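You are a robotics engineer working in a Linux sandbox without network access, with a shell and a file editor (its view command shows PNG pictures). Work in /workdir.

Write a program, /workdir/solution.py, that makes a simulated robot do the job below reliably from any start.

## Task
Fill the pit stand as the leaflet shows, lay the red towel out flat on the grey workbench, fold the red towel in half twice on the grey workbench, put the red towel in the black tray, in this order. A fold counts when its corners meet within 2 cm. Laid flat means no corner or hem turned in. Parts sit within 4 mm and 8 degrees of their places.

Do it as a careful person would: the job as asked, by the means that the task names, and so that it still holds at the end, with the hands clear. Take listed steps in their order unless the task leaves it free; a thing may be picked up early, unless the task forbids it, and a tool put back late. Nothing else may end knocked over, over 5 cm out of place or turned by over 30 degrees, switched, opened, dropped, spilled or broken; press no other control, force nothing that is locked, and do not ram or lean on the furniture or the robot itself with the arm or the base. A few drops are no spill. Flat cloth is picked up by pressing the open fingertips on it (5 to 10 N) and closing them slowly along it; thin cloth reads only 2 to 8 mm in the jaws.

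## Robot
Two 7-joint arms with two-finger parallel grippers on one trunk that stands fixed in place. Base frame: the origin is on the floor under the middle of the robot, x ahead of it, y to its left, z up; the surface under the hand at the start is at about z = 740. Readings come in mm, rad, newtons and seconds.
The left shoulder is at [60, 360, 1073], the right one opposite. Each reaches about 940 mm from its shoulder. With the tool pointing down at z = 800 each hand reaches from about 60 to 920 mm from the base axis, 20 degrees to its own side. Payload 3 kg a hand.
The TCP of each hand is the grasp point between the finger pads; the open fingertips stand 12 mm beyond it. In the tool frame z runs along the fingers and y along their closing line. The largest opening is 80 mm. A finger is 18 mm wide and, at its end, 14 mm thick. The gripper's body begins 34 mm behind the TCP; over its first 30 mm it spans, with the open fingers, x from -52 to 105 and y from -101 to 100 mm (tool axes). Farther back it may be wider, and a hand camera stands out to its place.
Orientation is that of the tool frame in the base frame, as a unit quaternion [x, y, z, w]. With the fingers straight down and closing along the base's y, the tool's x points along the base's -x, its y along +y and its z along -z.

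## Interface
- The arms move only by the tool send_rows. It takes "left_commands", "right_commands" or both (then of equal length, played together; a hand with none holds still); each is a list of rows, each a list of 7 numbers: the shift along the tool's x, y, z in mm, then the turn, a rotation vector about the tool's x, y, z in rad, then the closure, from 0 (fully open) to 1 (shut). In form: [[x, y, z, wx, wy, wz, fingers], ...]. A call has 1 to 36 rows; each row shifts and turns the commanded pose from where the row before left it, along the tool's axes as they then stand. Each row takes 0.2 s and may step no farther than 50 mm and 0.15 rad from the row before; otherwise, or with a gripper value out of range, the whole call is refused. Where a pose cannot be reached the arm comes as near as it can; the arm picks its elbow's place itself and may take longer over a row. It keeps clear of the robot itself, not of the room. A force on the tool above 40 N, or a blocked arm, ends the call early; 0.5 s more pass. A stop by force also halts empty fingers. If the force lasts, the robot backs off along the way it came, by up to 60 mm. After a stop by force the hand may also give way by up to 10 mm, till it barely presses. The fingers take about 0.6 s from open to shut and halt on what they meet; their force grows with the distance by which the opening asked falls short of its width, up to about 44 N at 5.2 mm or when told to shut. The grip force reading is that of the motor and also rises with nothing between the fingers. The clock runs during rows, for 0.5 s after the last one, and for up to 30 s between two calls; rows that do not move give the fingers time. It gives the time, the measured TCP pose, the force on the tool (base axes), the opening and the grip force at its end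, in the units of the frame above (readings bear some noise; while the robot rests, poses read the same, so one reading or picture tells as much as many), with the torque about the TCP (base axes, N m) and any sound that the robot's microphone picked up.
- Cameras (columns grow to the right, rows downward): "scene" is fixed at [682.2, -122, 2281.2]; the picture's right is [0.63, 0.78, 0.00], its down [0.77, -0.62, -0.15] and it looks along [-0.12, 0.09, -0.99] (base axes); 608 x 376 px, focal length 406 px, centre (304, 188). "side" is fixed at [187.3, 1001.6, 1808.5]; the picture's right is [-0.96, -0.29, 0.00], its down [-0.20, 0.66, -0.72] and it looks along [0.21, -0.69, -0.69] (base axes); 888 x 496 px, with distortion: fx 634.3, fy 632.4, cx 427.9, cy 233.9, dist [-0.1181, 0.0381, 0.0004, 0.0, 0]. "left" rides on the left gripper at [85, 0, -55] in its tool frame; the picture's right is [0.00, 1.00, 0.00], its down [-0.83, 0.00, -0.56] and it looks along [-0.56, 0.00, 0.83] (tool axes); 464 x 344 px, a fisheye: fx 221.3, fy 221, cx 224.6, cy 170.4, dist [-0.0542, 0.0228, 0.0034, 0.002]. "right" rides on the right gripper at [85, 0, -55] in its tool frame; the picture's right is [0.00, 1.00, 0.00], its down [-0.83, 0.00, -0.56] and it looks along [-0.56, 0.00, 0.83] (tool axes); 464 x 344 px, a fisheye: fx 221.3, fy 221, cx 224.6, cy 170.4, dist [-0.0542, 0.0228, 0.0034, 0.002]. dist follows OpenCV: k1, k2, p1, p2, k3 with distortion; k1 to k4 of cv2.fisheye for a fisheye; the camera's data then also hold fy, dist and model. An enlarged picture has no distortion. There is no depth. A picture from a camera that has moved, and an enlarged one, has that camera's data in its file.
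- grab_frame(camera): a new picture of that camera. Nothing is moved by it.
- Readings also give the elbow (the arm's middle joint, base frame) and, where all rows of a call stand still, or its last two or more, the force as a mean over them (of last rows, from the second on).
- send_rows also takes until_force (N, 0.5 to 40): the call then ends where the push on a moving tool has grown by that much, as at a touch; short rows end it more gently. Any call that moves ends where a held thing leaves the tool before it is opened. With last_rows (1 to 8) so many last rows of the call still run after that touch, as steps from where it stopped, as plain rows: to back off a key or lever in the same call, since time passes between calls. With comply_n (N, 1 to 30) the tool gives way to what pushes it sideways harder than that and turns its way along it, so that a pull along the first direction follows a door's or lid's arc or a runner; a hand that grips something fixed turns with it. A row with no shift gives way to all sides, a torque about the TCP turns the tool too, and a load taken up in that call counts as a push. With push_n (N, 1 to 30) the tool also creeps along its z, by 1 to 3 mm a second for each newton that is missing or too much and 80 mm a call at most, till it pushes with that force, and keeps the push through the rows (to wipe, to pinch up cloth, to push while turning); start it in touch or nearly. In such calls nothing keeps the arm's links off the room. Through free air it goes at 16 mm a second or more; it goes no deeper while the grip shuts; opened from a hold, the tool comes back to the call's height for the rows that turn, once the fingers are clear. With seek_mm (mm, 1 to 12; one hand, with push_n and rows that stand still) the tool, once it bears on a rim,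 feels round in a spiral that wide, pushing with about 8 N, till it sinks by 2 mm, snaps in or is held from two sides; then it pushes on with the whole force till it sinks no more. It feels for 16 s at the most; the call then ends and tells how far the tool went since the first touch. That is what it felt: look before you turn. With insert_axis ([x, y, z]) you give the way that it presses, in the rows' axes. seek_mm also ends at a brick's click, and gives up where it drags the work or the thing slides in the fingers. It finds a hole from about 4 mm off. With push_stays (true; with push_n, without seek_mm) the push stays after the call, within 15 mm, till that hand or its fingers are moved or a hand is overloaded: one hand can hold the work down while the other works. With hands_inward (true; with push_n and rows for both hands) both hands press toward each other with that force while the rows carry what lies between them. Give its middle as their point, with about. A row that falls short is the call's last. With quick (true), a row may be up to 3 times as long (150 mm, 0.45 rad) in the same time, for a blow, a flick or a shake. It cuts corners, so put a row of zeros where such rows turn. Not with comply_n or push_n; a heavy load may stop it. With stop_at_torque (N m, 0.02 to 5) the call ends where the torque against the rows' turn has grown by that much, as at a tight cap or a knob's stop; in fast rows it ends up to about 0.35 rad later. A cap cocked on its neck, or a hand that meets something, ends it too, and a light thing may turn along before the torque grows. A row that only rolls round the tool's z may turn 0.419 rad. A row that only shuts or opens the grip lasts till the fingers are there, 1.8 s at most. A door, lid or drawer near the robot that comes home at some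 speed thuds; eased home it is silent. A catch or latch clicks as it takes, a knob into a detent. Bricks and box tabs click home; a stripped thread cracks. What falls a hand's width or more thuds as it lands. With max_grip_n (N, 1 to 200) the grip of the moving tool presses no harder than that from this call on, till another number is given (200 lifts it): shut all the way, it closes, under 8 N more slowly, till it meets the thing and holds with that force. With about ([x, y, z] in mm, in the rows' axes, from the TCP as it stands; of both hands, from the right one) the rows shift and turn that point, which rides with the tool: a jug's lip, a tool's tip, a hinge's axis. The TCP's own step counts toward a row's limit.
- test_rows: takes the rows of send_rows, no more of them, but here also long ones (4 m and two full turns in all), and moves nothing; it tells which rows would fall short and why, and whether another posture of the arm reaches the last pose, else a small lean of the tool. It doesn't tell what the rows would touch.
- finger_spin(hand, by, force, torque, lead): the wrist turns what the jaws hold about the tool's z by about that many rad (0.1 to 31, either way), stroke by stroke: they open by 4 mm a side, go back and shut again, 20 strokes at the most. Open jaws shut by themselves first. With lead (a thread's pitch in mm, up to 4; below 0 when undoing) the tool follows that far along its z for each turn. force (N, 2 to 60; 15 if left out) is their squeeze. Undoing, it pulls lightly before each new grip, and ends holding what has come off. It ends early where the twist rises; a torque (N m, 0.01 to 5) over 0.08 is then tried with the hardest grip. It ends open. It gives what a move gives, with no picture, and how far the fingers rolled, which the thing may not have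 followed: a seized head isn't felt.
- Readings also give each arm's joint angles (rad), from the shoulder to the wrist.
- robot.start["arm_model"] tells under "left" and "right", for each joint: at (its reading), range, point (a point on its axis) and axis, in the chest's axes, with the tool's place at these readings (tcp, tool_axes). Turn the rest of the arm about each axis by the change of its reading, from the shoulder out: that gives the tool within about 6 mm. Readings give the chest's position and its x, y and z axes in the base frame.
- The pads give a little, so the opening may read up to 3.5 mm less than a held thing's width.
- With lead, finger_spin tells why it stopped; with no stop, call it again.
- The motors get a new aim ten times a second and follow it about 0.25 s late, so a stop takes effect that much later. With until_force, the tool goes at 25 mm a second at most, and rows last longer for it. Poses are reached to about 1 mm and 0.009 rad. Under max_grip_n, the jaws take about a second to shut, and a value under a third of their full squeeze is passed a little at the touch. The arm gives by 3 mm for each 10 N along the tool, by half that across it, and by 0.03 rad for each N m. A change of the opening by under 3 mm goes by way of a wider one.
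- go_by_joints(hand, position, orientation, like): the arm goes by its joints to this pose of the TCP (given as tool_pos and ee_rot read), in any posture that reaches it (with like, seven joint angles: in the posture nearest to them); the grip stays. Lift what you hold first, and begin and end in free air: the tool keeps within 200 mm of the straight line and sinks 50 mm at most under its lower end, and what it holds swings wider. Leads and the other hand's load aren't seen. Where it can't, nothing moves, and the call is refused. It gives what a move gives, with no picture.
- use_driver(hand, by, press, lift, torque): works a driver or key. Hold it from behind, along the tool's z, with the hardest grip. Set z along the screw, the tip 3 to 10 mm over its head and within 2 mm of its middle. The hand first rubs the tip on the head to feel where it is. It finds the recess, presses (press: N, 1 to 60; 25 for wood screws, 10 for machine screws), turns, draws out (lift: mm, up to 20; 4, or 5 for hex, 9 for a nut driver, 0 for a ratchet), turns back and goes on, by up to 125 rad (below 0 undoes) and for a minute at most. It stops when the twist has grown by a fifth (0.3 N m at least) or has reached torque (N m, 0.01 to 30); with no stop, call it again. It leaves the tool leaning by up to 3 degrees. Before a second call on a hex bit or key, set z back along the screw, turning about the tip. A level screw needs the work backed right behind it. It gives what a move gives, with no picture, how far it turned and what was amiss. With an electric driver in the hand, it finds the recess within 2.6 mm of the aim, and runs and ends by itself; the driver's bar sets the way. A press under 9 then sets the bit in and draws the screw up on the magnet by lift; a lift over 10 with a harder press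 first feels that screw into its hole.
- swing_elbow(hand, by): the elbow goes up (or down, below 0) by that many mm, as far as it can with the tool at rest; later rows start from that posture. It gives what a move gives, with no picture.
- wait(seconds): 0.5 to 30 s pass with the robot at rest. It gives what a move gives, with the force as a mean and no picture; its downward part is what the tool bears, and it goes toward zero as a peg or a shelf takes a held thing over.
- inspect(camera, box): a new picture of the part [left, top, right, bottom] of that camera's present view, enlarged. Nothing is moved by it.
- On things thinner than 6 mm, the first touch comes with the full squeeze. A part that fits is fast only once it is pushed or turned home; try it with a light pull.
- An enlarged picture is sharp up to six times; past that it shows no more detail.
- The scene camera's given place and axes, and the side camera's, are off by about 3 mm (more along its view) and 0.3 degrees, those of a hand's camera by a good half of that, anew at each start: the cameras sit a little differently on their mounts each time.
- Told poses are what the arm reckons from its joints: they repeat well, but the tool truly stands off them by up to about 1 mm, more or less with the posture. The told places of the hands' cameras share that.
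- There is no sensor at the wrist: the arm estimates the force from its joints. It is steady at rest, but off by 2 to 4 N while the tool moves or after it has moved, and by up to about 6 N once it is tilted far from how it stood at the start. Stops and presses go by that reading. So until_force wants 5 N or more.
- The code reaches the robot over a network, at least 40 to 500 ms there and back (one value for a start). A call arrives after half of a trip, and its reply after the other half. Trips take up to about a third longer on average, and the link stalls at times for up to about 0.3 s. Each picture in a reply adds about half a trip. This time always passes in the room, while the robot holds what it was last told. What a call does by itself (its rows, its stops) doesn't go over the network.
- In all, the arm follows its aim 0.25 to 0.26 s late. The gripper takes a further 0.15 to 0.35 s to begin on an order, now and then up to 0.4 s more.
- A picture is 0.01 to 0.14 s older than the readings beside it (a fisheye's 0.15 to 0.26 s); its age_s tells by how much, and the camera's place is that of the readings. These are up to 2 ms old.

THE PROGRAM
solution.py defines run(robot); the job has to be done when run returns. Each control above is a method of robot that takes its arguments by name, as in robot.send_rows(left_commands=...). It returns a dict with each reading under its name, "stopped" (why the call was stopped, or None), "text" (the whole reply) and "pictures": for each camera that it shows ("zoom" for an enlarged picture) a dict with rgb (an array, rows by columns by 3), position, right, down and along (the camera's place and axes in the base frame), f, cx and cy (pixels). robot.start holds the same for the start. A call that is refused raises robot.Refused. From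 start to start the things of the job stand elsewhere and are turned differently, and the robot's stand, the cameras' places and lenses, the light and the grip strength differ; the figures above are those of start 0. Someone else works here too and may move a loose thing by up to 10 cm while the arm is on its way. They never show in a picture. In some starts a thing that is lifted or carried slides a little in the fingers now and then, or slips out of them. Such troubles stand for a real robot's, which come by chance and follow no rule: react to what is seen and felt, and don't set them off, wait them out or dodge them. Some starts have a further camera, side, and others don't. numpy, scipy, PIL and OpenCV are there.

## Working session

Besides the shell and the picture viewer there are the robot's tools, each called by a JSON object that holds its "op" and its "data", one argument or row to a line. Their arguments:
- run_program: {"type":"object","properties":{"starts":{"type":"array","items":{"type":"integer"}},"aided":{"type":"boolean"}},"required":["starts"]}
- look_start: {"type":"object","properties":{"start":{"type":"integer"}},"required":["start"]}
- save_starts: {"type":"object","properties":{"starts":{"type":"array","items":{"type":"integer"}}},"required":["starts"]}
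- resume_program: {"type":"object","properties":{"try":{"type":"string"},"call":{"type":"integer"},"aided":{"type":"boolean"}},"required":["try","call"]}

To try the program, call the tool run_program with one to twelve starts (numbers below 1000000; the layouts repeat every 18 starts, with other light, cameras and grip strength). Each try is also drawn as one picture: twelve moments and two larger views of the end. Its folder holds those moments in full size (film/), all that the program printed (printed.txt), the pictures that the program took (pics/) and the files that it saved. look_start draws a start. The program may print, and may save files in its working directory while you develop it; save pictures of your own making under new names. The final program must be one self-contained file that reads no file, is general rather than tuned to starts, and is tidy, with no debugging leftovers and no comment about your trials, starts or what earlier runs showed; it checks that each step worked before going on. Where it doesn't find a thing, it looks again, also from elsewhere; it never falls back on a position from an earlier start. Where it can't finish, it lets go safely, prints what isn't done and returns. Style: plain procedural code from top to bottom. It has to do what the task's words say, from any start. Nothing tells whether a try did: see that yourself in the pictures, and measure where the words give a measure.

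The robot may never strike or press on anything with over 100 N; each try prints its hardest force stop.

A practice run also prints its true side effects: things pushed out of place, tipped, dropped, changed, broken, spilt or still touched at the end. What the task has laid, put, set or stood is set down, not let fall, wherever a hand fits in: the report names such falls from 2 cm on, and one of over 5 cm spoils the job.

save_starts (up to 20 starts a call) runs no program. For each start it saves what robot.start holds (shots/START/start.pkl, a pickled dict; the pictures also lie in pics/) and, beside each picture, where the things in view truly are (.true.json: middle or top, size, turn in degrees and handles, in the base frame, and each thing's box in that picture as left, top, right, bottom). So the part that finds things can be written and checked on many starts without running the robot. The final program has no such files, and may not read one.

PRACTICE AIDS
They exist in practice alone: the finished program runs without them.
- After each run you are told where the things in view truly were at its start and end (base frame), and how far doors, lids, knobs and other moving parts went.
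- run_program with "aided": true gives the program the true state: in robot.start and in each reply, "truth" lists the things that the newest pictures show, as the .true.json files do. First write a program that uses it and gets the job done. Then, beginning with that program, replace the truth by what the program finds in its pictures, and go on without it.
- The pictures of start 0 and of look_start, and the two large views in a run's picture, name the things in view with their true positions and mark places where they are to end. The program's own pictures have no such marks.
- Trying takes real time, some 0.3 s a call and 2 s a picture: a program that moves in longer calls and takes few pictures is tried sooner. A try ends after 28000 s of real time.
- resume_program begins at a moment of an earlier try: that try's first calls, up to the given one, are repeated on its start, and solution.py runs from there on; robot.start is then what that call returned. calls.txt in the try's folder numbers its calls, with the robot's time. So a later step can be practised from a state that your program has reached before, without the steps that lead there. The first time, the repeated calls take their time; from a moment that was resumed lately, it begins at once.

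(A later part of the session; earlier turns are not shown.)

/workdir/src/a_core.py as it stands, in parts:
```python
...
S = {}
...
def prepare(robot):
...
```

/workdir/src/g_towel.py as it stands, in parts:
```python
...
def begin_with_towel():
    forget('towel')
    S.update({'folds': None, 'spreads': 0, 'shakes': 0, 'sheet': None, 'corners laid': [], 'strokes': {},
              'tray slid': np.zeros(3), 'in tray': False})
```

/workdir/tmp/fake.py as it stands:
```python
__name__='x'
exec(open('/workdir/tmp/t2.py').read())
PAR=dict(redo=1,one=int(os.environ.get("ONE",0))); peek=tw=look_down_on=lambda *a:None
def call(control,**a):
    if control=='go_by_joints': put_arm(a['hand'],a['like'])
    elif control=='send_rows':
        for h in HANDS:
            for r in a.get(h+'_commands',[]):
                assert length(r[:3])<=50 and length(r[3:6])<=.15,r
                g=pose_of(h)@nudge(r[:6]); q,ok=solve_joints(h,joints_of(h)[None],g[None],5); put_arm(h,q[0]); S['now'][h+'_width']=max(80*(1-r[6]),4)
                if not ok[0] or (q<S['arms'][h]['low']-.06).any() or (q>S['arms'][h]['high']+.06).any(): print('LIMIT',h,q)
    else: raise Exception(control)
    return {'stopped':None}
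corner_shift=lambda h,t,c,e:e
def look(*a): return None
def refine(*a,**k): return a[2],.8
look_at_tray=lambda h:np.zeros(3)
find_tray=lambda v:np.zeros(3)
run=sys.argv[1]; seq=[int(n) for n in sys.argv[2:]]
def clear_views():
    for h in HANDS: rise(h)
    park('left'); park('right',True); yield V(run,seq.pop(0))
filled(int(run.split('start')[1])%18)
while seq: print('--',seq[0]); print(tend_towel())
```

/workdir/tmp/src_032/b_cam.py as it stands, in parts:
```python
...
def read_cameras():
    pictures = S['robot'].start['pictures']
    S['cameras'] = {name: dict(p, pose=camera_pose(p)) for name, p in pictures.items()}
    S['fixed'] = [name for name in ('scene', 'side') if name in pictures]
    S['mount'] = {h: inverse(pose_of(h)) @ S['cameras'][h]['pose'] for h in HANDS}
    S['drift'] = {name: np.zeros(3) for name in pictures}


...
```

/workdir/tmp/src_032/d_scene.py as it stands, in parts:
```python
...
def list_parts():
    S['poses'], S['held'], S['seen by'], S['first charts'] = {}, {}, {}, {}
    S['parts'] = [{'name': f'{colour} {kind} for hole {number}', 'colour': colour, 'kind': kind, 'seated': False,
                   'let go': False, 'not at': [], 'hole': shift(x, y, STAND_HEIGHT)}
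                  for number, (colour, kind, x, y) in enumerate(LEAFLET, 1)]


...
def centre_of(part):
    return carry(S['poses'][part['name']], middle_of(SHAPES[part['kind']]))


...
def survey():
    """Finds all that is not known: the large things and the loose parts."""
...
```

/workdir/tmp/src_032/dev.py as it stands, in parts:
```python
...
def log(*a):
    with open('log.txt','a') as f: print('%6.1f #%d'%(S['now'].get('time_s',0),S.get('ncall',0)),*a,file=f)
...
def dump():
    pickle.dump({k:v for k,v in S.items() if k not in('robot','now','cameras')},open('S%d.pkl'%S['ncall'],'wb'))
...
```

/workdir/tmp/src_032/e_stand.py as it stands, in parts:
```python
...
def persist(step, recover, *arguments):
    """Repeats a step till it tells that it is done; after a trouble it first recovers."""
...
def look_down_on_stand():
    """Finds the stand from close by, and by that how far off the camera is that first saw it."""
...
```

```bash
cd /workdir && cat src/a_core.py
```

```text
"""Fill the pit stand, lay the red towel flat, fold it twice and put it in the tray.

Lengths are in mm. A pose is a 4 x 4 matrix in the base frame. Angles are in degrees,
except for joint angles and rotation vectors.
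"""
import contextlib
import itertools

import cv2
import numpy as np
from scipy import ndimage
from scipy.optimize import least_squares
from scipy.spatial.transform import Rotation

HANDS = ('left', 'right')
OTHER = {'left': 'right', 'right': 'left'}
SIDE = {'left': 1.0, 'right': -1.0}
BENCH_Z = 740.0
HOVER_Z = BENCH_Z + 210.0
UP = np.array([0.0, 0.0, 1.0])
FULL_OPENING = 80.0

# What the program has learned so far in this run.
S = {}


class Trouble(Exception):
    """A step did not work."""


# ---------------------------------------------------------------- poses

def unit(v):
    v = np.asarray(v, float)
    return v / (np.linalg.norm(v, axis=-1, keepdims=True) + 1e-12)


def length(v):
    return np.linalg.norm(v, axis=-1)


def heading(v):
    return float(np.degrees(np.arctan2(v[1], v[0])))


def way(angle):
    """The level unit vector with this heading."""
    return np.array([np.cos(np.radians(angle)), np.sin(np.radians(angle)), 0.0])


def wrap(angle, period=360.0):
    return (angle + period / 2) % period - period / 2


def at_height(p, z):
    return np.array([p[0], p[1], z], float)


def shift(x, y=None, z=None):
    pose = np.eye(4)
    pose[:3, 3] = x if y is None else (x, y, z)
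    return pose


def turn(axis, angle):
    pose = np.eye(4)
    pose[:3, :3] = Rotation.from_rotvec(unit(axis) * np.radians(angle)).as_matrix()
    return pose


def nudge(six):
    """The pose given by a shift and a rotation vector."""
    pose = shift(six[:3])
    pose[:3, :3] = Rotation.from_rotvec(six[3:]).as_matrix()
    return pose


def frame(origin, y_axis, z_axis):
    z = unit(z_axis)
    x = unit(np.cross(y_axis, z))
    pose = shift(origin)
    pose[:3, :3] = np.column_stack([x, np.cross(z, x), z])
    return pose


def inverse(pose):
    return np.linalg.inv(pose)


def place_of(pose):
    return pose[..., :3, 3].copy()


def carry(pose, points):
    return np.asarray(points, float) @ pose[:3, :3].T + pose[:3, 3]


def raised(pose, by):
    return shift(0, 0, by) @ pose


def raised_to(pose, z):
    return raised(pose, z - pose[2, 3])


def angle_between(a, b):
    return float(np.degrees(Rotation.from_matrix(a[:3, :3].T @ b[:3, :3]).magnitude()))


def pointing_down(place, camera_heading, lean=0.0):
    """A tool pose with its camera on the given side; a positive lean lowers the camera."""
    return frame(place, way(camera_heading - 90), -UP) @ turn([0, 1, 0], -lean)


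def blend(a, b, parts):
    """Poses on the straight way from a to b."""
    parts = np.asarray(parts, float)[:, None]
    spin = Rotation.from_matrix(a[:3, :3].T @ b[:3, :3]).as_rotvec()
    poses = np.tile(np.eye(4), (len(parts), 1, 1))
    poses[:, :3, :3] = a[:3, :3] @ Rotation.from_rotvec(parts * spin).as_matrix()
    poses[:, :3, 3] = a[:3, 3] + parts * (b[:3, 3] - a[:3, 3])
    return poses


def block(pose, size, corner=0.0):
    """A piece of an obstacle: a box that stands on the pose's origin, with rounded upright edges."""
    return pose @ shift(0, 0, size[2] / 2), np.asarray(size, float) / 2, corner


def box_corners(centre, size):
    return np.asarray(centre, float) + np.array(list(itertools.product((-.5, .5), repeat=3))) * size


# ---------------------------------------------------------------- the arms' kinematics

# Balls that cover the right arm when it stands straight up: link, place from the shoulder, radius.
ARM_BALLS = np.array([
    (0, 0, 0, -270, 85), (1, 0, 0, -170, 64), (1, 0, -25, -90, 62), (1, 0, -70, 0, 62),
    (2, 0, 70, 0, 62), (2, 0, 0, 0, 62), (2, 0, 35, 80, 62), (2, 0, 0, 160, 62),
    (3, 0, 0, 230, 60), (3, 82, 60, 316, 55), (4, 82, 0, 316, 55), (4, 82, -60, 316, 55),
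    (4, 30, -25, 375, 56), (5, 0, 0, 455, 60), (5, 0, 40, 520, 50), (5, 0, 75, 575, 40),
    (5, 0, 88, 635, 42), (5, 0, 82, 700, 52), (5, 0, 35, 700, 52), (6, 0, -5, 700, 52),
    (6, -45, 0, 700, 52), (6, -88, 0, 660, 50), (6, -88, 0, 715, 50), (7, -88, 0, 770, 48)], float)
# Balls that cover the hand and its camera, and one finger at zero opening: place from the TCP, radius.
HAND_BALLS = np.array(
    [(-58, 0, -122, 32), (-28, 0, -60, 24), (86, 0, -58, 22), (55, 0, -78, 15)]
    + [(0, y, -55, 23) for y in (-82, -55, -28, 0, 28, 55, 82)]
    + [(0, y, -78, 28) for y in (-75, -38, 0, 38, 75)], float)
FINGER_BALLS = np.array([(0, 15, -28, 12), (0, 11, -12, 11), (0, 6, 4, 9)], float)
FIRST_HAND_BALL = len(ARM_BALLS)
FIRST_FINGER_BALL = FIRST_HAND_BALL + len(HAND_BALLS)
LOAD_BALLS = 3
RADII = np.concatenate([ARM_BALLS[:, 4], HAND_BALLS[:, 3], FINGER_BALLS[:, 3], FINGER_BALLS[:, 3],
                        [15.0] * LOAD_BALLS])
JOINT_MARGIN = 0.1
STRETCHED_ELBOW = 0.62
FOLDED_ELBOW = 2.88
HAND_TO_HAND_GAP = 6.0


def link_motions(points, axes, angles):
    """How each link is moved when the joints turn by the angles (postures x 7)."""
    motions = [np.tile(np.eye(4), (len(angles), 1, 1))]
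    for point, axis, angle in zip(points, axes, angles.T):
        skew = np.cross(np.eye(3), axis)
        step = motions[0].copy()
        step[:, :3, :3] += (np.sin(angle)[:, None, None] * skew
                            + (1 - np.cos(angle))[:, None, None] * (skew @ skew))
        step[:, :3, 3] = point - step[:, :3, :3] @ point
        motions.append(motions[-1] @ step)
    return np.stack(motions, 1)


def read_arm(start, hand):
    """The arm's joints and tool as they stand with all joint angles at zero."""
    told = start['arm_model'][hand]
    chest = np.array(start['chest position'])
    points, axes = chest + told['point'], unit(told['axis'])
    tool = shift(chest + told['tcp'])
    tool[:3, :3] = Rotation.from_matrix(np.array(told['tool_axes']).T).as_matrix()
    back = link_motions(points, axes, -np.array([told['at']]))[0]
    limits = np.array(told['range']) + [JOINT_MARGIN, -JOINT_MARGIN]
    limits[3, 0] = STRETCHED_ELBOW
    return {'points': np.array([carry(m, p) for m, p in zip(back, points)]),
            'axes': np.array([m[:3, :3] @ a for m, a in zip(back, axes)]),
            'tool': back[7] @ tool, 'low': limits[:, 0], 'high': limits[:, 1]}


def shoulder(hand):
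    return S['arms'][hand]['points'][0]


def tool_poses(hand, joints):
    arm = S['arms'][hand]
    return link_motions(arm['points'], arm['axes'], joints)[:, 7] @ arm['tool']


def solve_joints(hand, joints, goals, rounds, keep_first=False):
    """Moves each posture to its goal by the least joint motion, as the controller does."""
    arm = S['arms'][hand]
    for done in range(rounds + 1):
        motions = link_motions(arm['points'], arm['axes'], joints)
        tool = motions[:, 7] @ arm['tool']
        spin = Rotation.from_matrix(goals[:, :3, :3] @ tool[:, :3, :3].transpose(0, 2, 1)).as_rotvec()
        miss = np.hstack([(goals[:, :3, 3] - tool[:, :3, 3]) / 300, spin])
        if done == rounds:
            return joints, length(miss) < 0.006
        axes = np.einsum('njab,jb->nja', motions[:, :7, :3, :3], arm['axes'])
        points = np.einsum('njab,jb->nja', motions[:, :7, :3, :3], arm['points']) + motions[:, :7, :3, 3]
        effect = np.concatenate([np.cross(axes, tool[:, None, :3, 3] - points) / 300, axes], 2)
        if keep_first:
            effect[:, 0] = 0
        gram = effect.transpose(0, 2, 1) @ effect + 1e-4 * np.eye(6)
        step = (effect @ np.linalg.solve(gram, miss[..., None]))[..., 0]
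        joints = joints + step / np.maximum(1, np.abs(step).max(1, keepdims=True) / 0.5)


def ball_places(hand, joints, opening):
    """Where the balls of the arm, the hand and what it holds are (postures x balls x 3)."""
    arm = S['arms'][hand]
    finger = FINGER_BALLS[:, :3] + [0, opening / 2, 0]
    on_tool = np.vstack([HAND_BALLS[:, :3], finger, finger * [1, -1, 1], S['load'][hand]])
    at_zero = np.vstack([arm['points'][0] + ARM_BALLS[:, 1:4] * [1, -SIDE[hand], 1], carry(arm['tool'], on_tool)])
    links = np.concatenate([ARM_BALLS[:, 0].astype(int), [7] * len(on_tool)])
    motions = link_motions(arm['points'], arm['axes'], joints)[:, links]
    return np.einsum('nkab,kb->nka', motions[..., :3, :3], at_zero) + motions[..., :3, 3]


def set_load(hand, ends=((0, 0, -50), (0, 0, -50))):
    """Tells the planner from where to where, in the tool frame, the held thing reaches."""
    S['load'][hand] = np.linspace(ends[0], ends[1], LOAD_BALLS)


def distance_to(obstacle, points):
    """How far the points are from the named obstacle; below 0 inside it."""
    distances = []
    for pose, half, corner in S['obstacles'][obstacle]:
        beyond = np.abs((points - pose[:3, 3]) @ pose[:3, :3]) - half + (corner, corner, 0)
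        aside = length(np.maximum(beyond[..., :2], 0)) + np.minimum(beyond[..., :2].max(-1), 0) - corner
        beyond = np.stack([aside, beyond[..., 2]], -1)
        distances.append(length(np.maximum(beyond, 0)) + np.minimum(beyond.max(-1), 0))
    return np.min(distances, 0)


def ball_gap(a, radii_a, b, radii_b):
    squares = (a * a).sum(-1)[..., :, None] + (b * b).sum(-1)[..., None, :] - 2 * a @ np.swapaxes(b, -1, -2)
    return (np.sqrt(np.maximum(squares, 0)) - radii_a[:, None] - radii_b).min((-1, -2))


def room_gap(balls, ignore=()):
    """The least gap from the arm to the bench, the known obstacles and its own base."""
    spare = (RADII + np.where(np.arange(len(RADII)) < FIRST_HAND_BALL, 10, 0))[:balls.shape[1]]
    gap = (balls[:, 4:FIRST_FINGER_BALL, 2] - spare[4:FIRST_FINGER_BALL]).min(1) - BENCH_Z
    for name in S['obstacles']:
        if name not in ignore:
            gap = np.minimum(gap, (distance_to(name, balls[:, 7:]) - spare[7:]).min(1))
    return np.minimum(gap, ball_gap(balls[:, :7], RADII[:7], balls[:, 16:], spare[16:]) - 20)


def arms_gap(balls, other_balls):
    """The least gap between the two arms, fingers and loads apart."""
    n = FIRST_FINGER_BALL
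    spare = RADII[:n] + np.where(np.arange(n) < FIRST_HAND_BALL, 5, 0)
    return ball_gap(balls[..., :n, :], spare, other_balls[..., :n, :], spare) - HAND_TO_HAND_GAP


def balls_now(hand):
    return ball_places(hand, joints_of(hand)[None], width_of(hand))


def gap_cost(gap):
    return 30.0 / (np.clip(gap, 0, 40) + 4.0)


def ways_to_do(hand, options, opening, ignore=(), other_arm=None):
    """The postures in which the arm gets through an option's poses, the best first.

    An option is a dict with 'poses' (equally many in each) and 'cost'. The other arm is given by its balls.
    After troubles, chance has a say, so that a way that has failed is not tried again and again.
    """
    arm = S['arms'][hand]
    swings = np.array([0, .4, -.4, .8, -.8, 1.2, -1.2, 1.6, -1.6])
    paths = np.array([np.concatenate([o['poses'][:1]] + [blend(a, b, (1 / 3, 2 / 3, 1)) for a, b
                                                          in zip(o['poses'], o['poses'][1:])]) for o in options])
    which = np.repeat(np.arange(len(options)), len(swings))
    swing = np.tile(swings, len(options))
    first = paths[which, 0]
    wrist = first[:, :3, 3] - 207 * first[:, :3, 2] - shoulder(hand)
    bearing = np.arctan2(wrist[:, 1], wrist[:, 0])
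    joints = np.tile([0, 0.3, 0, 2.1, 0, 0.9, 0], (len(which), 1))
    joints[:, 0] = -SIDE[hand] * (bearing + swing)
    joints[:, 2] = SIDE[hand] * swing
    roll = tool_poses(hand, joints)[:, :3, :3].transpose(0, 2, 1) @ first[:, :3, :3]
    joints[:, 6] = -SIDE[hand] * np.arctan2(roll[:, 1, 0] - roll[:, 0, 1], roll[:, 0, 0] + roll[:, 1, 1])
    joints, _ = solve_joints(hand, joints, first, 12, keep_first=True)
    middle = (arm['low'] + arm['high']) / 2
    joints = middle + wrap(joints - middle, 2 * np.pi)
    track, least = joints[:, None][:, :0], np.full(len(which), np.inf)
    for k in range(paths.shape[1]):
        joints, good = solve_joints(hand, joints, paths[which, k], 3)
        balls = ball_places(hand, joints, opening)
        least = np.minimum(least, room_gap(balls[:, :-LOAD_BALLS], ignore))
        if other_arm is not None:
            least = np.minimum(least, arms_gap(balls, other_arm))
        good &= (least > 0) & (joints > arm['low']).all(1) & (joints < arm['high']).all(1)
        track = np.concatenate([track, joints[:, None]], 1)
        joints, track, least, which, swing = (a[good] for a in (joints, track, least, which, swing))
        if not len(which):
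            return []
    slack = np.minimum(track - arm['low'], arm['high'] - track).min((1, 2))
    cost = (np.array([options[i]['cost'] for i in which]) + gap_cost(least) + np.abs(swing)
            + 0.2 / (np.minimum(slack, 0.5) + 0.06) + 0.15 * np.abs(track[:, 0] - joints_of(hand)).max(1)
            + 1.5 * S['troubles'] * S['chance'].random(len(options))[which])
    return [dict(options[which[i]], cost=cost[i], joints=track[i]) for i in np.argsort(cost)]


def best_pair(options, opening, ignore=()):
    """The best way for both arms to get through their poses together, or None."""
    ways = {h: ways_to_do(h, options[h], opening, ignore)[:60] for h in HANDS}
    if not all(ways.values()):
        return None
    balls = {h: np.array([ball_places(h, w['joints'], opening) for w in ways[h]], np.float32) for h in HANDS}
    right_costs = np.array([w['cost'] for w in ways['right']])
    best = None
    for left, left_balls in zip(ways['left'], balls['left']):
        if best and left['cost'] + right_costs[0] + gap_cost(np.inf) >= best['cost']:
            break
        gap = arms_gap(balls['right'], left_balls).min(1)
        cost = np.where(gap > 0, left['cost'] + right_costs + gap_cost(gap), np.inf)
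        if cost.min() < (best['cost'] if best else np.inf):
            best = {'cost': cost.min(), 'left': left, 'right': ways['right'][cost.argmin()]}
    return best


# ---------------------------------------------------------------- moving

def pose_of(hand):
    pose = shift(S['now'][hand + '_tool_pos'])
    pose[:3, :3] = Rotation.from_quat(S['now'][hand + '_ee_rot']).as_matrix()
    return pose


def joints_of(hand):
    return np.array(S['now'][hand + '_joint angles'])


def width_of(hand):
    return S['now'][hand + '_width']


def force_on(hand):
    return np.array(S['now'][hand + '_ft_force'])


def call(control, **arguments):
    """Uses one of the robot's controls and keeps its readings."""
    try:
        reply = getattr(S['robot'], control)(**arguments)
    except S['robot'].Refused as refusal:
        raise Trouble(f'{control} was refused: {refusal}')
    S['now'].update(reply)
    return reply


def move(steps, pace=40.0, may_stop=False, **manner):
    """Takes one hand or both through their steps; tells why it was stopped, or None.

    A step is a pose to go to in a straight line, or an opening to take for one row.
    The pace is in mm a row.
    """
    rows = {h: [] for h in steps}
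    last = {h: pose_of(h) for h in steps}
    for goals in zip(*steps.values()):
        count = 1
        for hand, goal in zip(steps, goals):
            if np.ndim(goal):
                count = max(count, int(np.ceil(max(length(place_of(goal - last[hand])) / pace,
                                                   angle_between(last[hand], goal) / 8.0))))
        for hand, goal in zip(steps, goals):
            if not np.ndim(goal):
                S['opening'][hand], goal = float(np.clip(goal, 0, FULL_OPENING)), last[hand]
            for pose in blend(last[hand], goal, np.arange(1, count + 1) / count):
                change = inverse(last[hand]) @ pose
                rows[hand].append([*change[:3, 3].tolist(), *Rotation.from_matrix(change[:3, :3]).as_rotvec().tolist(),
                                   1 - S['opening'][hand] / FULL_OPENING])
                last[hand] = pose
    for begin in range(0, max(map(len, rows.values())), 36):
        stopped = call('send_rows', **{h + '_commands': r[begin:begin + 36] for h, r in rows.items()},
                       **manner)['stopped']
        if stopped and not may_stop:
            raise Trouble(stopped)
        if stopped:
            return stopped
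    return None


def joint_way_gap(hand, *stations):
    """The least gap on the way through the postures; where the hand sags, the way counts as blocked."""
    joints = np.concatenate([np.linspace(a, b, 25) for a, b in zip(stations, stations[1:])])
    balls = ball_places(hand, joints[2:-2], width_of(hand))
    lowest = (balls[:, FIRST_HAND_BALL:, 2] - RADII[FIRST_HAND_BALL:]).min(1)
    sag = lowest.min() - min(lowest[0] - 20, lowest[-1] - 20, BENCH_Z + 100)
    return min(room_gap(balls).min(), arms_gap(balls, balls_now(OTHER[hand])).min(), sag)


def go_by_joints(hand, goal):
    """Turns the joints straight to the posture; a way that is long, bulges or is refused is taken in halves."""
    postures = np.linspace(joints_of(hand), goal, 3)
    poses, stride = tool_poses(hand, postures), np.abs(goal - postures[0]).max()
    if stride < 3 and length(place_of(poses[1] - (poses[0] + poses[2]) / 2)) < 120:
        try:
            stopped = call('go_by_joints', hand=hand, position=poses[2, :3, 3].tolist(), like=goal.tolist(),
                           orientation=Rotation.from_matrix(poses[2, :3, :3]).as_quat().tolist())['stopped']
        except Trouble:
            if stride < 0.8:
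                raise
        else:
            if stopped:
                raise Trouble(stopped)
            return
    go_by_joints(hand, postures[1])
    if np.abs(joints_of(hand) - postures[1]).max() > stride / 3:
        raise Trouble(f'the {hand} arm does not take the posture asked of it')
    go_by_joints(hand, goal)


def go_through(hand, postures):
    for before, joints in zip([joints_of(hand), *postures], postures):
        if np.abs(joints - before).max() > 0.01:
            go_by_joints(hand, joints)


def sidestep(hand, joints):
    """The posture itself or, if it is close to the other arm, one with the tool drawn away from that arm."""
    def gap(postures):
        return arms_gap(ball_places(hand, postures, width_of(hand)), balls_now(OTHER[hand]))

    arm, pose = S['arms'][hand], tool_poses(hand, joints[None])[0]
    if gap(joints[None]) > 70:
        return joints
    goals = np.array([shift(140 * way(angle) + up * UP) @ pose for angle in range(0, 360, 30) for up in (0, 70)])
    postures, good = solve_joints(hand, np.tile(joints, (len(goals), 1)), goals, 6)
    postures = postures[good & (postures > arm['low']).all(1) & (postures < arm['high']).all(1)]
    return max(postures, key=lambda p: min(joint_way_gap(hand, joints, p), 15) + gap(p[None]) / 12, default=joints)


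def detours(hand, first, last):
    """Ways between two postures: direct, with the tool kept high, with the arm drawn back and, after troubles, by chance."""
    arm, direct = S['arms'][hand], np.linspace(first, last, 5)
    poses = tool_poses(hand, direct)
    ways = [direct[:0]]
    for height in poses[[0, -1], 2, 3].max() + (0, 70):
        goals = np.array([raised_to(pose, max(pose[2, 3], height)) for pose in poses[1:-1]])
        ways.append(solve_joints(hand, direct[1:-1], goals, 6)[0])
    ways += [direct[2:3] + [SIDE[hand] * aside, -back, 0, -back * straighten, 0, 0, 0]
             for back in (0, .2, .4, .7) for aside in (0, -.3, .3, -.6) for straighten in (0, .7, -.7)]
    ways += [direct[1::2] + S['chance'].normal((0, -.3, 0, -.2, 0, 0, 0), 0.3, (2, 7)) for _ in range(40 * S['troubles'])]
    return [[first, *np.clip(between, arm['low'], arm['high']), last] for between in ways]


def travel(hand, goal):
    """Brings the arm into a posture by a clear way."""
    stations = [joints_of(hand), goal]
    if joint_way_gap(hand, *stations) < 12:
        first, last = (sidestep(hand, joints) for joints in stations)
        detour = max(detours(hand, first, last), key=lambda postures: min(joint_way_gap(hand, *postures), 15))
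        if joint_way_gap(hand, *detour) < min(joint_way_gap(hand, first, first) - 2, 0):
            raise Trouble(f'the {hand} arm has no clear way')
        stations[1:1] = detour
    go_through(hand, stations)


def rise(hand, z=HOVER_Z):
    """Lifts the hand straight up, as near to the height as the arm can go without touching anything."""
    arm, pose, joints = S['arms'][hand], pose_of(hand), joints_of(hand)[None]
    top, before = pose[2, 3], -np.inf
    for height in np.linspace(top, z, 9):
        joints, good = solve_joints(hand, joints, raised_to(pose, height)[None], 3)
        balls = ball_places(hand, joints, width_of(hand))
        gaps = np.append(room_gap(balls[:, :FIRST_HAND_BALL]), arms_gap(balls, balls_now(OTHER[hand])))
        if (not good[0] or (joints < arm['low'] - 0.04).any() or (joints > arm['high'] + 0.04).any()
                or joints[0, 3] > max(FOLDED_ELBOW, joints_of(hand)[3] + 0.01) or (gaps < np.minimum(before - 1, 0)).any()):
            break
        top, before = height, gaps
    if top > pose[2, 3] + 5:
        move({hand: [raised_to(pose, top)]})


def go_to_one_of(hand, options, opening=None, ignore=()):
    """Brings the hand to the first pose of the best option and returns that option."""
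    ways = ways_to_do(hand, options, width_of(hand) if opening is None else opening, ignore, balls_now(OTHER[hand]))
    if not ways:
        raise Trouble(f'the {hand} hand cannot reach {place_of(options[0]["poses"][-1]).round()}')
    travel(hand, ways[0]['joints'][0])
    return ways[0]


def parking(hand, off_the_bench=False):
    right_side = (70, 345, -90) if off_the_bench else (330, 20, -40)
    offset = (130, 330, -60) if hand == 'left' else right_side
    return {'poses': [pointing_down(shoulder(hand) + offset, heading(offset) + 180)], 'cost': 0}


def park(hand, off_the_bench=False):
    """Takes the arm out of the way of the other arm, or out of the view of the whole bench."""
    option = parking(hand, off_the_bench)
    if length(place_of(pose_of(hand) - option['poses'][0])) > 20:
        rise(hand)
        go_to_one_of(hand, [option])


def prepare(robot):
    S.clear()
    S.update(robot=robot, now=dict(robot.start), obstacles={}, load={}, parked={},
             troubles=0, chance=np.random.default_rng(0),
             arms={h: read_arm(robot.start, h) for h in HANDS},
             opening={h: min(robot.start[h + '_width'], FULL_OPENING) for h in HANDS})
    for hand in HANDS:
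        set_load(hand)
        joints = ways_to_do(hand, [parking(hand)], FULL_OPENING)[0]['joints']
        S['parked'][hand] = ball_places(hand, joints, FULL_OPENING)
```

```bash
cd /workdir && cat src/f_cloth.py src/b_cam.py; cat tmp/v3.py tmp/vt.py tmp/ed.py
```

```text
# ---------------------------------------------------------------- seeing the towel

TOWEL_SIZE = np.array([294.0, 312.0])
LAYER = 5.5
CLOTH_Z = BENCH_Z + 5.0


def square_about(middle, reach, z):
    """The points, a mm apart, of a level square: by rows along x, by columns along y."""
    return at_height(middle, z) + np.moveaxis(np.mgrid[-reach:reach + 1, -reach:reach + 1, :1][..., 0], 0, -1)


def footprint(view, middle, reach, layers):
    """How surely the towel, so many layers thick, covers each point of a square."""
    red = coloured(cv2.GaussianBlur(balanced(view), (0, 0), 0.8), 'towel')
    return np.min([sample(red, project(view, square_about(middle, reach, BENCH_Z + z))) for z in (2, LAYER * layers)], 0)


def towel_rim(view, layers):
    """The outline of the largest red patch, anticlockwise with a point each mm; None unless all of it is seen."""
    middle, reach = place_of(S['poses']['bench']) - (0, 170, 0), 470
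    mask = ndimage.binary_opening(footprint(view, middle, reach, layers) > 0.5)
    contours, _ = cv2.findContours(mask.astype(np.uint8), cv2.RETR_EXTERNAL, cv2.CHAIN_APPROX_NONE)
    if max(map(cv2.contourArea, contours), default=0) < 6000:
        return None
    rim = square_about(middle, reach, CLOTH_Z)[tuple(max(contours, key=cv2.contourArea)[:, 0].T[::-1])]
    pixels = project(view, rim)
    if not in_picture(view, pixels).all() or not sample(ndimage.minimum_filter(view['rgb'].max(2), 9), pixels).all():
        return None
    rim = ndimage.gaussian_filter1d(rim, 1.0, axis=0, mode='wrap')
    run = np.cumsum(length(rim - np.roll(rim, 1, 0)))
    return np.column_stack([np.interp(np.arange(run[-1]), run, c, period=run[-1]) for c in rim.T])


def bend(rim, near, far):
    """By how much the outline turns left at each point, between its stretches so far before and behind it."""
    before, behind = np.roll(rim, near, 0) - np.roll(rim, far, 0), np.roll(rim, -far, 0) - np.roll(rim, -near, 0)
    return np.degrees(np.arctan2(np.cross(before, behind)[:, 2], (before * behind).sum(1)))


def corners_of(view, rim):
    """The outline's corners: place, directions of the two hems, and the doubt that it is a true corner lying flat."""
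    turning, image = bend(rim, 0, 12), cv2.GaussianBlur(balanced(view), (0, 0), 1.5)
    corners = []
    for i in np.flatnonzero((turning == ndimage.maximum_filter1d(turning, 31, mode='wrap')) & (turning > 35)):
        around = np.roll(rim, -i, 0)
        hems = unit([around[28] - around[4], around[-28] - around[-4]])
        patch = sample(image, project(view, rim[i] + np.array(list(itertools.product(range(5, 32, 4), repeat=2))) @ hems))
        doubt = (abs(bend(rim, 3, 14)[i] - 90) / 20 + abs(bend(rim, 14, 36)[i] - 90) / 25
                 + max(70 - bend(rim, 0, 6)[i], 0) / 12 + 20 * (patch[:, 1] / (patch[:, 0] + 0.01)).std())
        doubt = min([doubt] + [before for place, before in S['corners laid'] if length(place - rim[i]) < 45])
        corners.append({'place': rim[i], 'hems': hems, 'doubt': doubt})
    return corners


def towel_in(view, layers):
    """The towel as the view shows it, with its outline, its corners and the rectangle round it; or None."""
    rim = towel_rim(view, layers)
    if rim is None:
        return None
    centre, size, angle = cv2.minAreaRect(rim[:, :2].astype(np.float32))
    quarters = round(angle / 90)
    return {'view': view, 'layers': layers, 'rim': rim, 'corners': corners_of(view, rim), 'size': np.roll(size, quarters),
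            'pose': shift(at_height(centre, CLOTH_Z)) @ turn(UP, angle - 90 * quarters)}


def look_down_on(pose, size):
    """The right hand's view from above of a rectangle on the bench."""
    over = at_height(place_of(pose), BENCH_Z + 230)
    go_to_one_of('right', [{'poses': [pointing_down(over - 50 * way(camera), camera, -25)], 'cost': 0}
                           for camera in range(0, 360, 30)])
    return look('right', rectangle(pose, size + 50))


def look_straight_down(hand, place):
    """A close view of the place, with the hand's camera right above it."""
    park(OTHER[hand])
    tools = [pointing_down(np.zeros(3), camera, lean) for camera in range(0, 360, 30) for lean in (-25, -15)]
    go_to_one_of(hand, [{'poses': [shift(at_height(place, BENCH_Z + 165) - place_of(tool @ S['mount'][hand])) @ tool], 'cost': 0}
                        for tool in tools], FULL_OPENING)
    move({hand: [FULL_OPENING]})
    return look(hand, carry(shift(place), ring(70, 0)))


def clear_views():
    """Views of the towel's and the tray's part of the bench, one after the other, with the arms out of the way."""
    for hand in HANDS:
        rise(hand)
    park('left')
    if S['in tray']:
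        yield look_down_on(S['poses']['tray'], TRAY_SIZE)
    park('right', off_the_bench=True)
    middle = place_of(S['poses']['bench'])[:2].astype(int)
    yield from charts(area=(middle - (450, 640), middle + (380, 300)))


def see_towel(layers):
    for view in clear_views():
        towel = towel_in(view, layers)
        if towel:
            return towel
    raise Trouble('the towel is not seen')


def rectangle(pose, size):
    """The corners of a rectangle: near left, near right, far right, far left."""
    return carry(pose, np.array([(-1, 1, 0), (-1, -1, 0), (1, -1, 0), (1, 1, 0)]) * (*size, 0) / 2)


def quadrangle(towel):
    """The towel's four corners, each as far out as the outermost layers reach near it."""
    rim, corners = carry(inverse(towel['pose']), towel['rim']), []
    for outward in rectangle(np.eye(4), (2, 2)):
        near = rim[length(rim - rim[np.argmax(rim @ outward)]) < 25]
        corners.append(outward * ((outward * near).max(0) - 2))
    return carry(towel['pose'], corners)


def shortfall(towel):
    """How far the outline stays, at most, inside its rectangle."""
    return (towel['size'] / 2 - np.abs(carry(inverse(towel['pose']), towel['rim'])[:, :2])).min(1).max()


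def lies_flat(towel):
    return towel['size'].sum() > TOWEL_SIZE.sum() + 4 - S['spreads'] / 2 and shortfall(towel) < 12


def lies_folded(towel, size):
    """Tells whether the towel is a neat rectangle of this size."""
    log('size', towel['size'] - size, 'short %.0f' % shortfall(towel))
    return np.abs(towel['size'] - size).max() < 30 + 20 * S['in tray'] and shortfall(towel) < 25 + 15 * S['in tray']


def corner_shift(hand, towel, corner, expected):
    """How far off its place in the towel's view the hand's camera sees a corner of the towel."""
    view = look(hand, carry(shift(corner + expected), ring(min(pose_of(hand)[2, 3] - BENCH_Z + 15, 75), 0)))
    known = footprint(towel['view'], corner, 26, towel['layers'])
    misfit = cv2.matchTemplate(footprint(view, corner + expected, 54, towel['layers']), known, cv2.TM_SQDIFF) / known.size
    offset = np.array([*np.unravel_index(misfit.argmin(), misfit.shape), 28]) - 28
    log('corner', hand, offset, 'misfit %.3f' % misfit.min())
    if misfit.min() > 0.1 + 0.03 * S['troubles'] or length(offset) > 26:
        raise Trouble('the towel is no longer where it was')
    return expected + offset


# ---------------------------------------------------------------- cameras

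def camera_pose(picture):
    return frame(picture['position'], picture['down'], picture['along'])


def read_cameras():
    pictures = S['robot'].start['pictures']
    S['cameras'] = {name: dict(p, pose=camera_pose(p)) for name, p in pictures.items()}
    S['fixed'] = [name for name in ('scene', 'side') if name in pictures]
    S['mount'] = {h: inverse(pose_of(h)) @ S['cameras'][h]['pose'] for h in HANDS}
    S['drift'] = {name: np.zeros(3) for name in pictures}


def project(view, points):
    local = (np.asarray(points, float) - view['pose'][:3, 3]) @ view['pose'][:3, :3]
    if view.get('model') == 'fisheye':
        off_axis = length(local[..., :2]) + 1e-9
        angle = np.arctan2(off_axis, local[..., 2])
        scale = angle * np.polyval([*view['dist'][::-1], 1], angle ** 2) / off_axis
    else:
        scale = 1 / np.maximum(local[..., 2], 1.0)
        if view.get('model') == 'radial':
            scale = scale * np.polyval([*view['dist'][1::-1], 1], (length(local[..., :2]) * scale) ** 2)
    return local[..., :2] * scale[..., None] * (view['f'], view.get('fy', view['f'])) + (view['cx'], view['cy']) - 0.5


def rays(view, pixels):
    flat = (np.asarray(pixels, float) + 0.5 - (view['cx'], view['cy'])) / view['f']
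    return unit(flat @ view['pose'][:3, :2].T + view['pose'][:3, 2])


def on_level(view, pixels, z):
    """Where the pixels of an enlarged picture lie on the level plane at height z."""
    ray, eye = rays(view, pixels), place_of(view['pose'])
    return eye + ray * (z - eye[2]) / np.minimum(ray[..., 2:], -1e-3)


def present_view(camera):
    told = pose_of(camera) @ S['mount'][camera] if camera in HANDS else S['cameras'][camera]['pose']
    return dict(S['cameras'][camera], pose=told @ shift(S['drift'][camera]))


def box_about(camera, points):
    """The box of the camera's present view that holds the points."""
    whole = present_view(camera)
    pixels, size = project(whole, points), np.array(whole['rgb'].shape[1::-1])
    low = np.clip(pixels.min(0), 0, size - 24)
    return low, np.clip(pixels.max(0), low + 24, size)


def enlarge(camera, low, high):
    view = call('inspect', camera=camera, box=[int(v) for v in (*low, *high)])['pictures']['zoom']
    return dict(view, camera=camera, pose=camera_pose(view) @ shift(S['drift'][camera]))


def look(camera, points):
    """An enlarged picture that shows the points."""
    return enlarge(camera, *box_about(camera, points))


def chart(camera, low, high, zoom=3.0):
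    """Enlarged pictures, joined into a view straight down, 1 mm a pixel on the bench."""
    eye = place_of(present_view(camera)['pose'])
    view = {'camera': camera, 'pose': frame(eye, [-1, 0, 0], -UP), 'f': eye[2] - BENCH_Z,
            'cx': high[1] - eye[1], 'cy': high[0] - eye[0]}
    view['rgb'] = np.zeros((high[0] - low[0], high[1] - low[1], 3), np.uint8)
    bench = on_level(view, all_pixels(view['rgb']), BENCH_Z)
    first, last = box_about(camera, bench[::20, ::20].reshape(-1, 3))
    tile = np.array(S['cameras'][camera]['rgb'].shape[1::-1]) / zoom
    counts = np.ceil((last - first) / tile / 0.93).astype(int)
    for corner in itertools.product(*map(np.linspace, first, np.maximum(last - tile, 0), counts)):
        part = enlarge(camera, corner, np.minimum(corner + tile, tile * zoom))
        source = project(part, bench)
        shown = in_picture(part, source) & (carry(inverse(part['pose']), bench)[..., 2] > 50)
        view['rgb'][shown] = sample(part['rgb'], source)[shown]
    return view


def all_pixels(image):
    return np.dstack(np.meshgrid(*map(np.arange, image.shape[1::-1])))


def in_picture(view, pixels, border=2):
    return ((pixels >= border) & (pixels <= np.array(view['rgb'].shape[1::-1]) - 1 - border)).all(-1)


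def sample(image, pixels):
    """The image's values at pixels of any shape, between the pixel centres too."""
    grid = np.asarray(pixels, np.float32).reshape(len(pixels), -1, 2)
    values = cv2.remap(image, grid, None, cv2.INTER_LINEAR, borderMode=cv2.BORDER_REPLICATE)
    return values.reshape(np.shape(pixels)[:-1] + image.shape[2:])


# v3.py RUN: per fold attempt, from logs only
import re,glob,sys,numpy as np
def EV(r): return [(m[2],np.array(eval(m[3])),float(m[1])) for l in open(r+'/log.txt') for m in [re.search(r'^ *([\d.]+) .*TOWEL (\w+).*?(\[\[.*\]\])',l)] if m and m[2] in('seen','pinched','mid','end','held')]
nrm=lambda v:np.linalg.norm(v,axis=-1)
def rel(c,o,u):
    M=np.array([u,(-u[1],u[0])]).T; return ' '.join('%3.0f,%3.0f'%tuple(p) for p in (c[o[1:],:2]-c[o[0],:2])@M)+' D%2.0f'%nrm(c[:,None,:2]-c[:,:2]).max()
if __name__=='__main__':
 for r in sorted(glob.glob('/workdir/runs/%s*'%sys.argv[1])):
    L=EV(r); o=None
    for i,(t,c,tm) in enumerate(L):
        if t=='pinched' and i+3<len(L) and L[i+2][0]=='end':
            a,b,_,d,e=[L[i+k][1] for k in (-1,0,1,2,3)]
            if nrm(a[:,None]-a).sum()>3700:
                o=np.array([np.argmax(a[:,:2]@w) for w in ((1,1),(1,-1),(-1,-1),(-1,1))]); u=(a[o[0]]-a[o[3]])[:2]; Lx=nrm(u); u=u/Lx; M=np.array([u,(-u[1],u[0])]).T
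                print('\n%4s %4.0f Lx%.0f,%.0f Ly%.0f,%.0f'%(r.split('start')[1],tm,Lx,nrm(a[o[1]]-a[o[2]]),nrm(a[o[0]]-a[o[1]]),nrm(a[o[3]]-a[o[2]])),'F1 far %3.0f,%3.0f near %3.0f,%3.0f'%(*((e[o[1]]-e[o[0]])[:2]@M),*((e[o[2]]-e[o[3]])[:2]@M)),end='')
            elif o is not None: print(' F2',rel(e,o,u),end='')
        if t=='held' and i+1<len(L) and o is not None: print(' T',rel(L[i+1][1],o,np.array([1.,0])),end='')
 print()
# vt.py size cols run:tag[:k] ...  montage by event tag (k-th from the end)
exec(open('/workdir/tmp/u6.py').read())
a=[]
for x in sys.argv[3:]:
    p=x.split(':')
    if p[0][0].isdigit(): r=p.pop(0)
    n=[n for t,n in events(r.replace('_','_start')) if t==p[0]][int(p[1]) if len(p)>1 else -1]; a.append('%s:%d'%(r,n))
sys.argv[3:]=a; exec(open('/workdir/tmp/tv.py').read())
def edit(path):
    global s,p
    if 'p' in globals(): open(p,'w').write(s)
    p=path and '/workdir/src/'+path+'.py'
    if p: s=open(p).read()
def rep(a,b,n=1):
    global s
    assert s.count(a)>=1,a
    s=s.replace(a,b) if n==0 else s.replace(a,b,n)
def between(a,b,new):
    global s
    i=s.index(a); j=s.index(b,i) if b else len(s); s=s[:i]+new+s[j:]
```

```bash
cd /workdir && cat > src/x2.py <<'E'
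def run(robot):
    prepare(robot); read_cameras(); list_parts()
    pickle.dump(robot.start,open('start.pkl','wb'))
    h=int(robot.start['pictures']['scene']['rgb'].sum())
    PAR.update(cap=1100,redo=h//2%4==0,path=[((-175,55),(-110,62),(0,50),(56,38),(68,24)),((-175,100),(-110,110),(0,80),(56,42),(68,24))][h%2])
    log('PAR',PAR)
    try:
        survey(); look_down_on_stand()
        for p in S['parts'][:5]:
            if centre_of(p)[1]<S['poses']['bench'][1,3]+215: persist(seat_part,free_hands,p)
        begin_with_towel(); persist(tend_towel,set_towel_down); log('DONE')
    except Exception as e: log(traceback.format_exc()); print(repr(e))
E
sed -i 's/^PAR=dict(redo=1,/PAR=dict(path=((-175,100),(-110,110),(0,80),(56,42),(68,24)),redo=int(os.environ.get("REDO",0)),/' tmp/fake.py
sed -i 's/peek=tw=look_down_on=/peek=tw=look_down_on=/' tmp/fake.py
cat tmp/t2.py | head -30; OMP_NUM_THREADS=1 timeout 300 python3 tmp/fake.py 031_start74 97 100 103 106 109 114 125 136 144 149 2>&1 | cut -c1-170 | tail -50
```

```text
exec(open('/workdir/tmp/lib.py').read()); load('f_cloth','g_towel'); log=print
def filled(s):
    T=true_scene(s)
    for p in S['parts']: note_seated(p)
    fake_park('left'); fake_park('right'); begin_with_towel(); return T
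if __name__=='__main__':
  for s in range(18):
    filled(s); t0=time.time(); print(s,end=' ')
    try: choose_sheet()
    except Trouble as e: print(e)
  print(time.time()-t0)
pairs [(np.float64(2.6), array([ 824, -216]), array([ 887, -456])), (np.float64(6.8), array([ 669, -404]), array([ 887, -456])), (np.float64(7.1), array([ 887, -456]), ar
drag ['right'] [-153.5  139.3    3. ]
pinched [('right', (90, 0), np.float64(766.9321813421104), 4)]
False
-- 103
size [313.57 291.67] short 78
pairs [(np.float64(1.9), array([645, -75]), array([ 915, -225])), (np.float64(5.1), array([ 915, -225]), array([ 736, -452])), (np.float64(10.2), array([645, -75]), array
drag ['right'] [-54.35  58.7    3.  ]
pinched [('right', (90, 0), np.float64(766.93218134211), 4)]
False
-- 106
size [320.6 297. ] short 83
pairs [(np.float64(1.1), array([567, -23]), array([ 866, -110])), (np.float64(1.4), array([ 866, -110]), array([567, -23])), (np.float64(2.8), array([ 866, -110]), array(
drag ['right'] [-39.46  69.59   3.  ]
pinched [('right', (90, 0), np.float64(766.9321813421063), 4)]
False
-- 109
size [321.99 301.29] short 60
pairs [(np.float64(0.5), array([487,  61]), array([791,  13])), (np.float64(0.7), array([791,  13]), array([487,  61])), (np.float64(2.2), array([487,  61]), array([ 519,
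drag ['left'] [-78.83  13.62   3.  ]
pinched [('left', (90, 8), np.float64(766.7187388609407), 4)]
False
-- 114
size [300.8 319.2] short 6
pinched [('left', (90, -16), np.float64(766.082565832543), 4), ('right', (-90, 0), np.float64(766.9321813421086), 4)]
False
-- 125
size [305.27 161.01] short 6
size [4.47 1.4 ] short 6
pinched [('left', (-90, 8), np.float64(766.5176769623304), 4), ('right', (90, 22), np.float64(765.1469110213764), 4)]
False
-- 136
size [157.02 162.66] short 12
size [-143.78    3.06] short 12
size [6.62 3.06] short 12
transfer right (-90, 0) 7.444089231223698 [56.57 63.23 29.  ] -105.00000000034409 (-110, 110)
tray slid [56.57 63.23 29.  ] asked [56.57 63.23 29.  ]
False
-- 144
size [158.09 169.43] short 13
size [-142.72    9.83] short 13
size [7.69 9.83] short 13
drag ['right'] [-85.83 357.9   10.  ]
pinched [('right', (90, 0), np.float64(801.9999999999429), 4)]
False
-- 149
size [162.06 188.26] short 14
drag ['right'] [-79.3 326.8  10. ]
pinched [('right', (90, 0), np.float64(801.9999999999416), 4)]
False
```

```bash
cd /workdir && grep -E "pairs|spread|drag|sheet" runs/031_start74/log.txt | cut -c1-200; OMP_NUM_THREADS=1 timeout 300 python3 tmp/fake.py 031_start74 109 2>&1 | cut -c1-250 | tail
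```

```text
 593.8 #326 sheet (30, 12) 0 [-210.  -90.    5.] 0 aside 30.0 room 53 hand 33
 621.9 #347 pairs [(np.float64(2.8), array([ 824, -216]), array([ 887, -456])), (np.float64(6.6), array([ 669, -404]), array([ 887, -456])), (np.float64(6.9), array([ 887, -456]), array([ 669, -404]))
 621.9 #347 drag ['right'] [-154.5  138.     3. ]
 650.9 #369 pairs [(np.float64(2.0), array([645, -74]), array([ 915, -225])), (np.float64(5.1), array([ 915, -225]), array([ 736, -453])), (np.float64(10.4), array([645, -74]), array([ 736, -453]))]
 650.9 #369 drag ['right'] [-55.8  57.3   3. ]
 676.9 #389 pairs [(np.float64(1.3), array([568, -23]), array([ 866, -110])), (np.float64(1.6), array([ 866, -110]), array([568, -23])), (np.float64(3.2), array([ 866, -110]), array([ 778, -389]))]
 676.9 #389 drag ['right'] [-43.3  67.3   3. ]
 704.3 #409 pairs [(np.float64(0.3), array([487,  61]), array([790,  13])), (np.float64(0.5), array([790,  13]), array([487,  61])), (np.float64(2.7), array([790,  13]), array([ 759, -276]))]
 704.3 #409 spread 1
-- 109
size [321.99 301.29] short 60
sheet (30, 12) 0 [-210.  -90.    5.] 0 aside 30.0 room 53 hand 33
tray slid [  0. -30.   0.] asked [  0. -30.   0.]
False
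```

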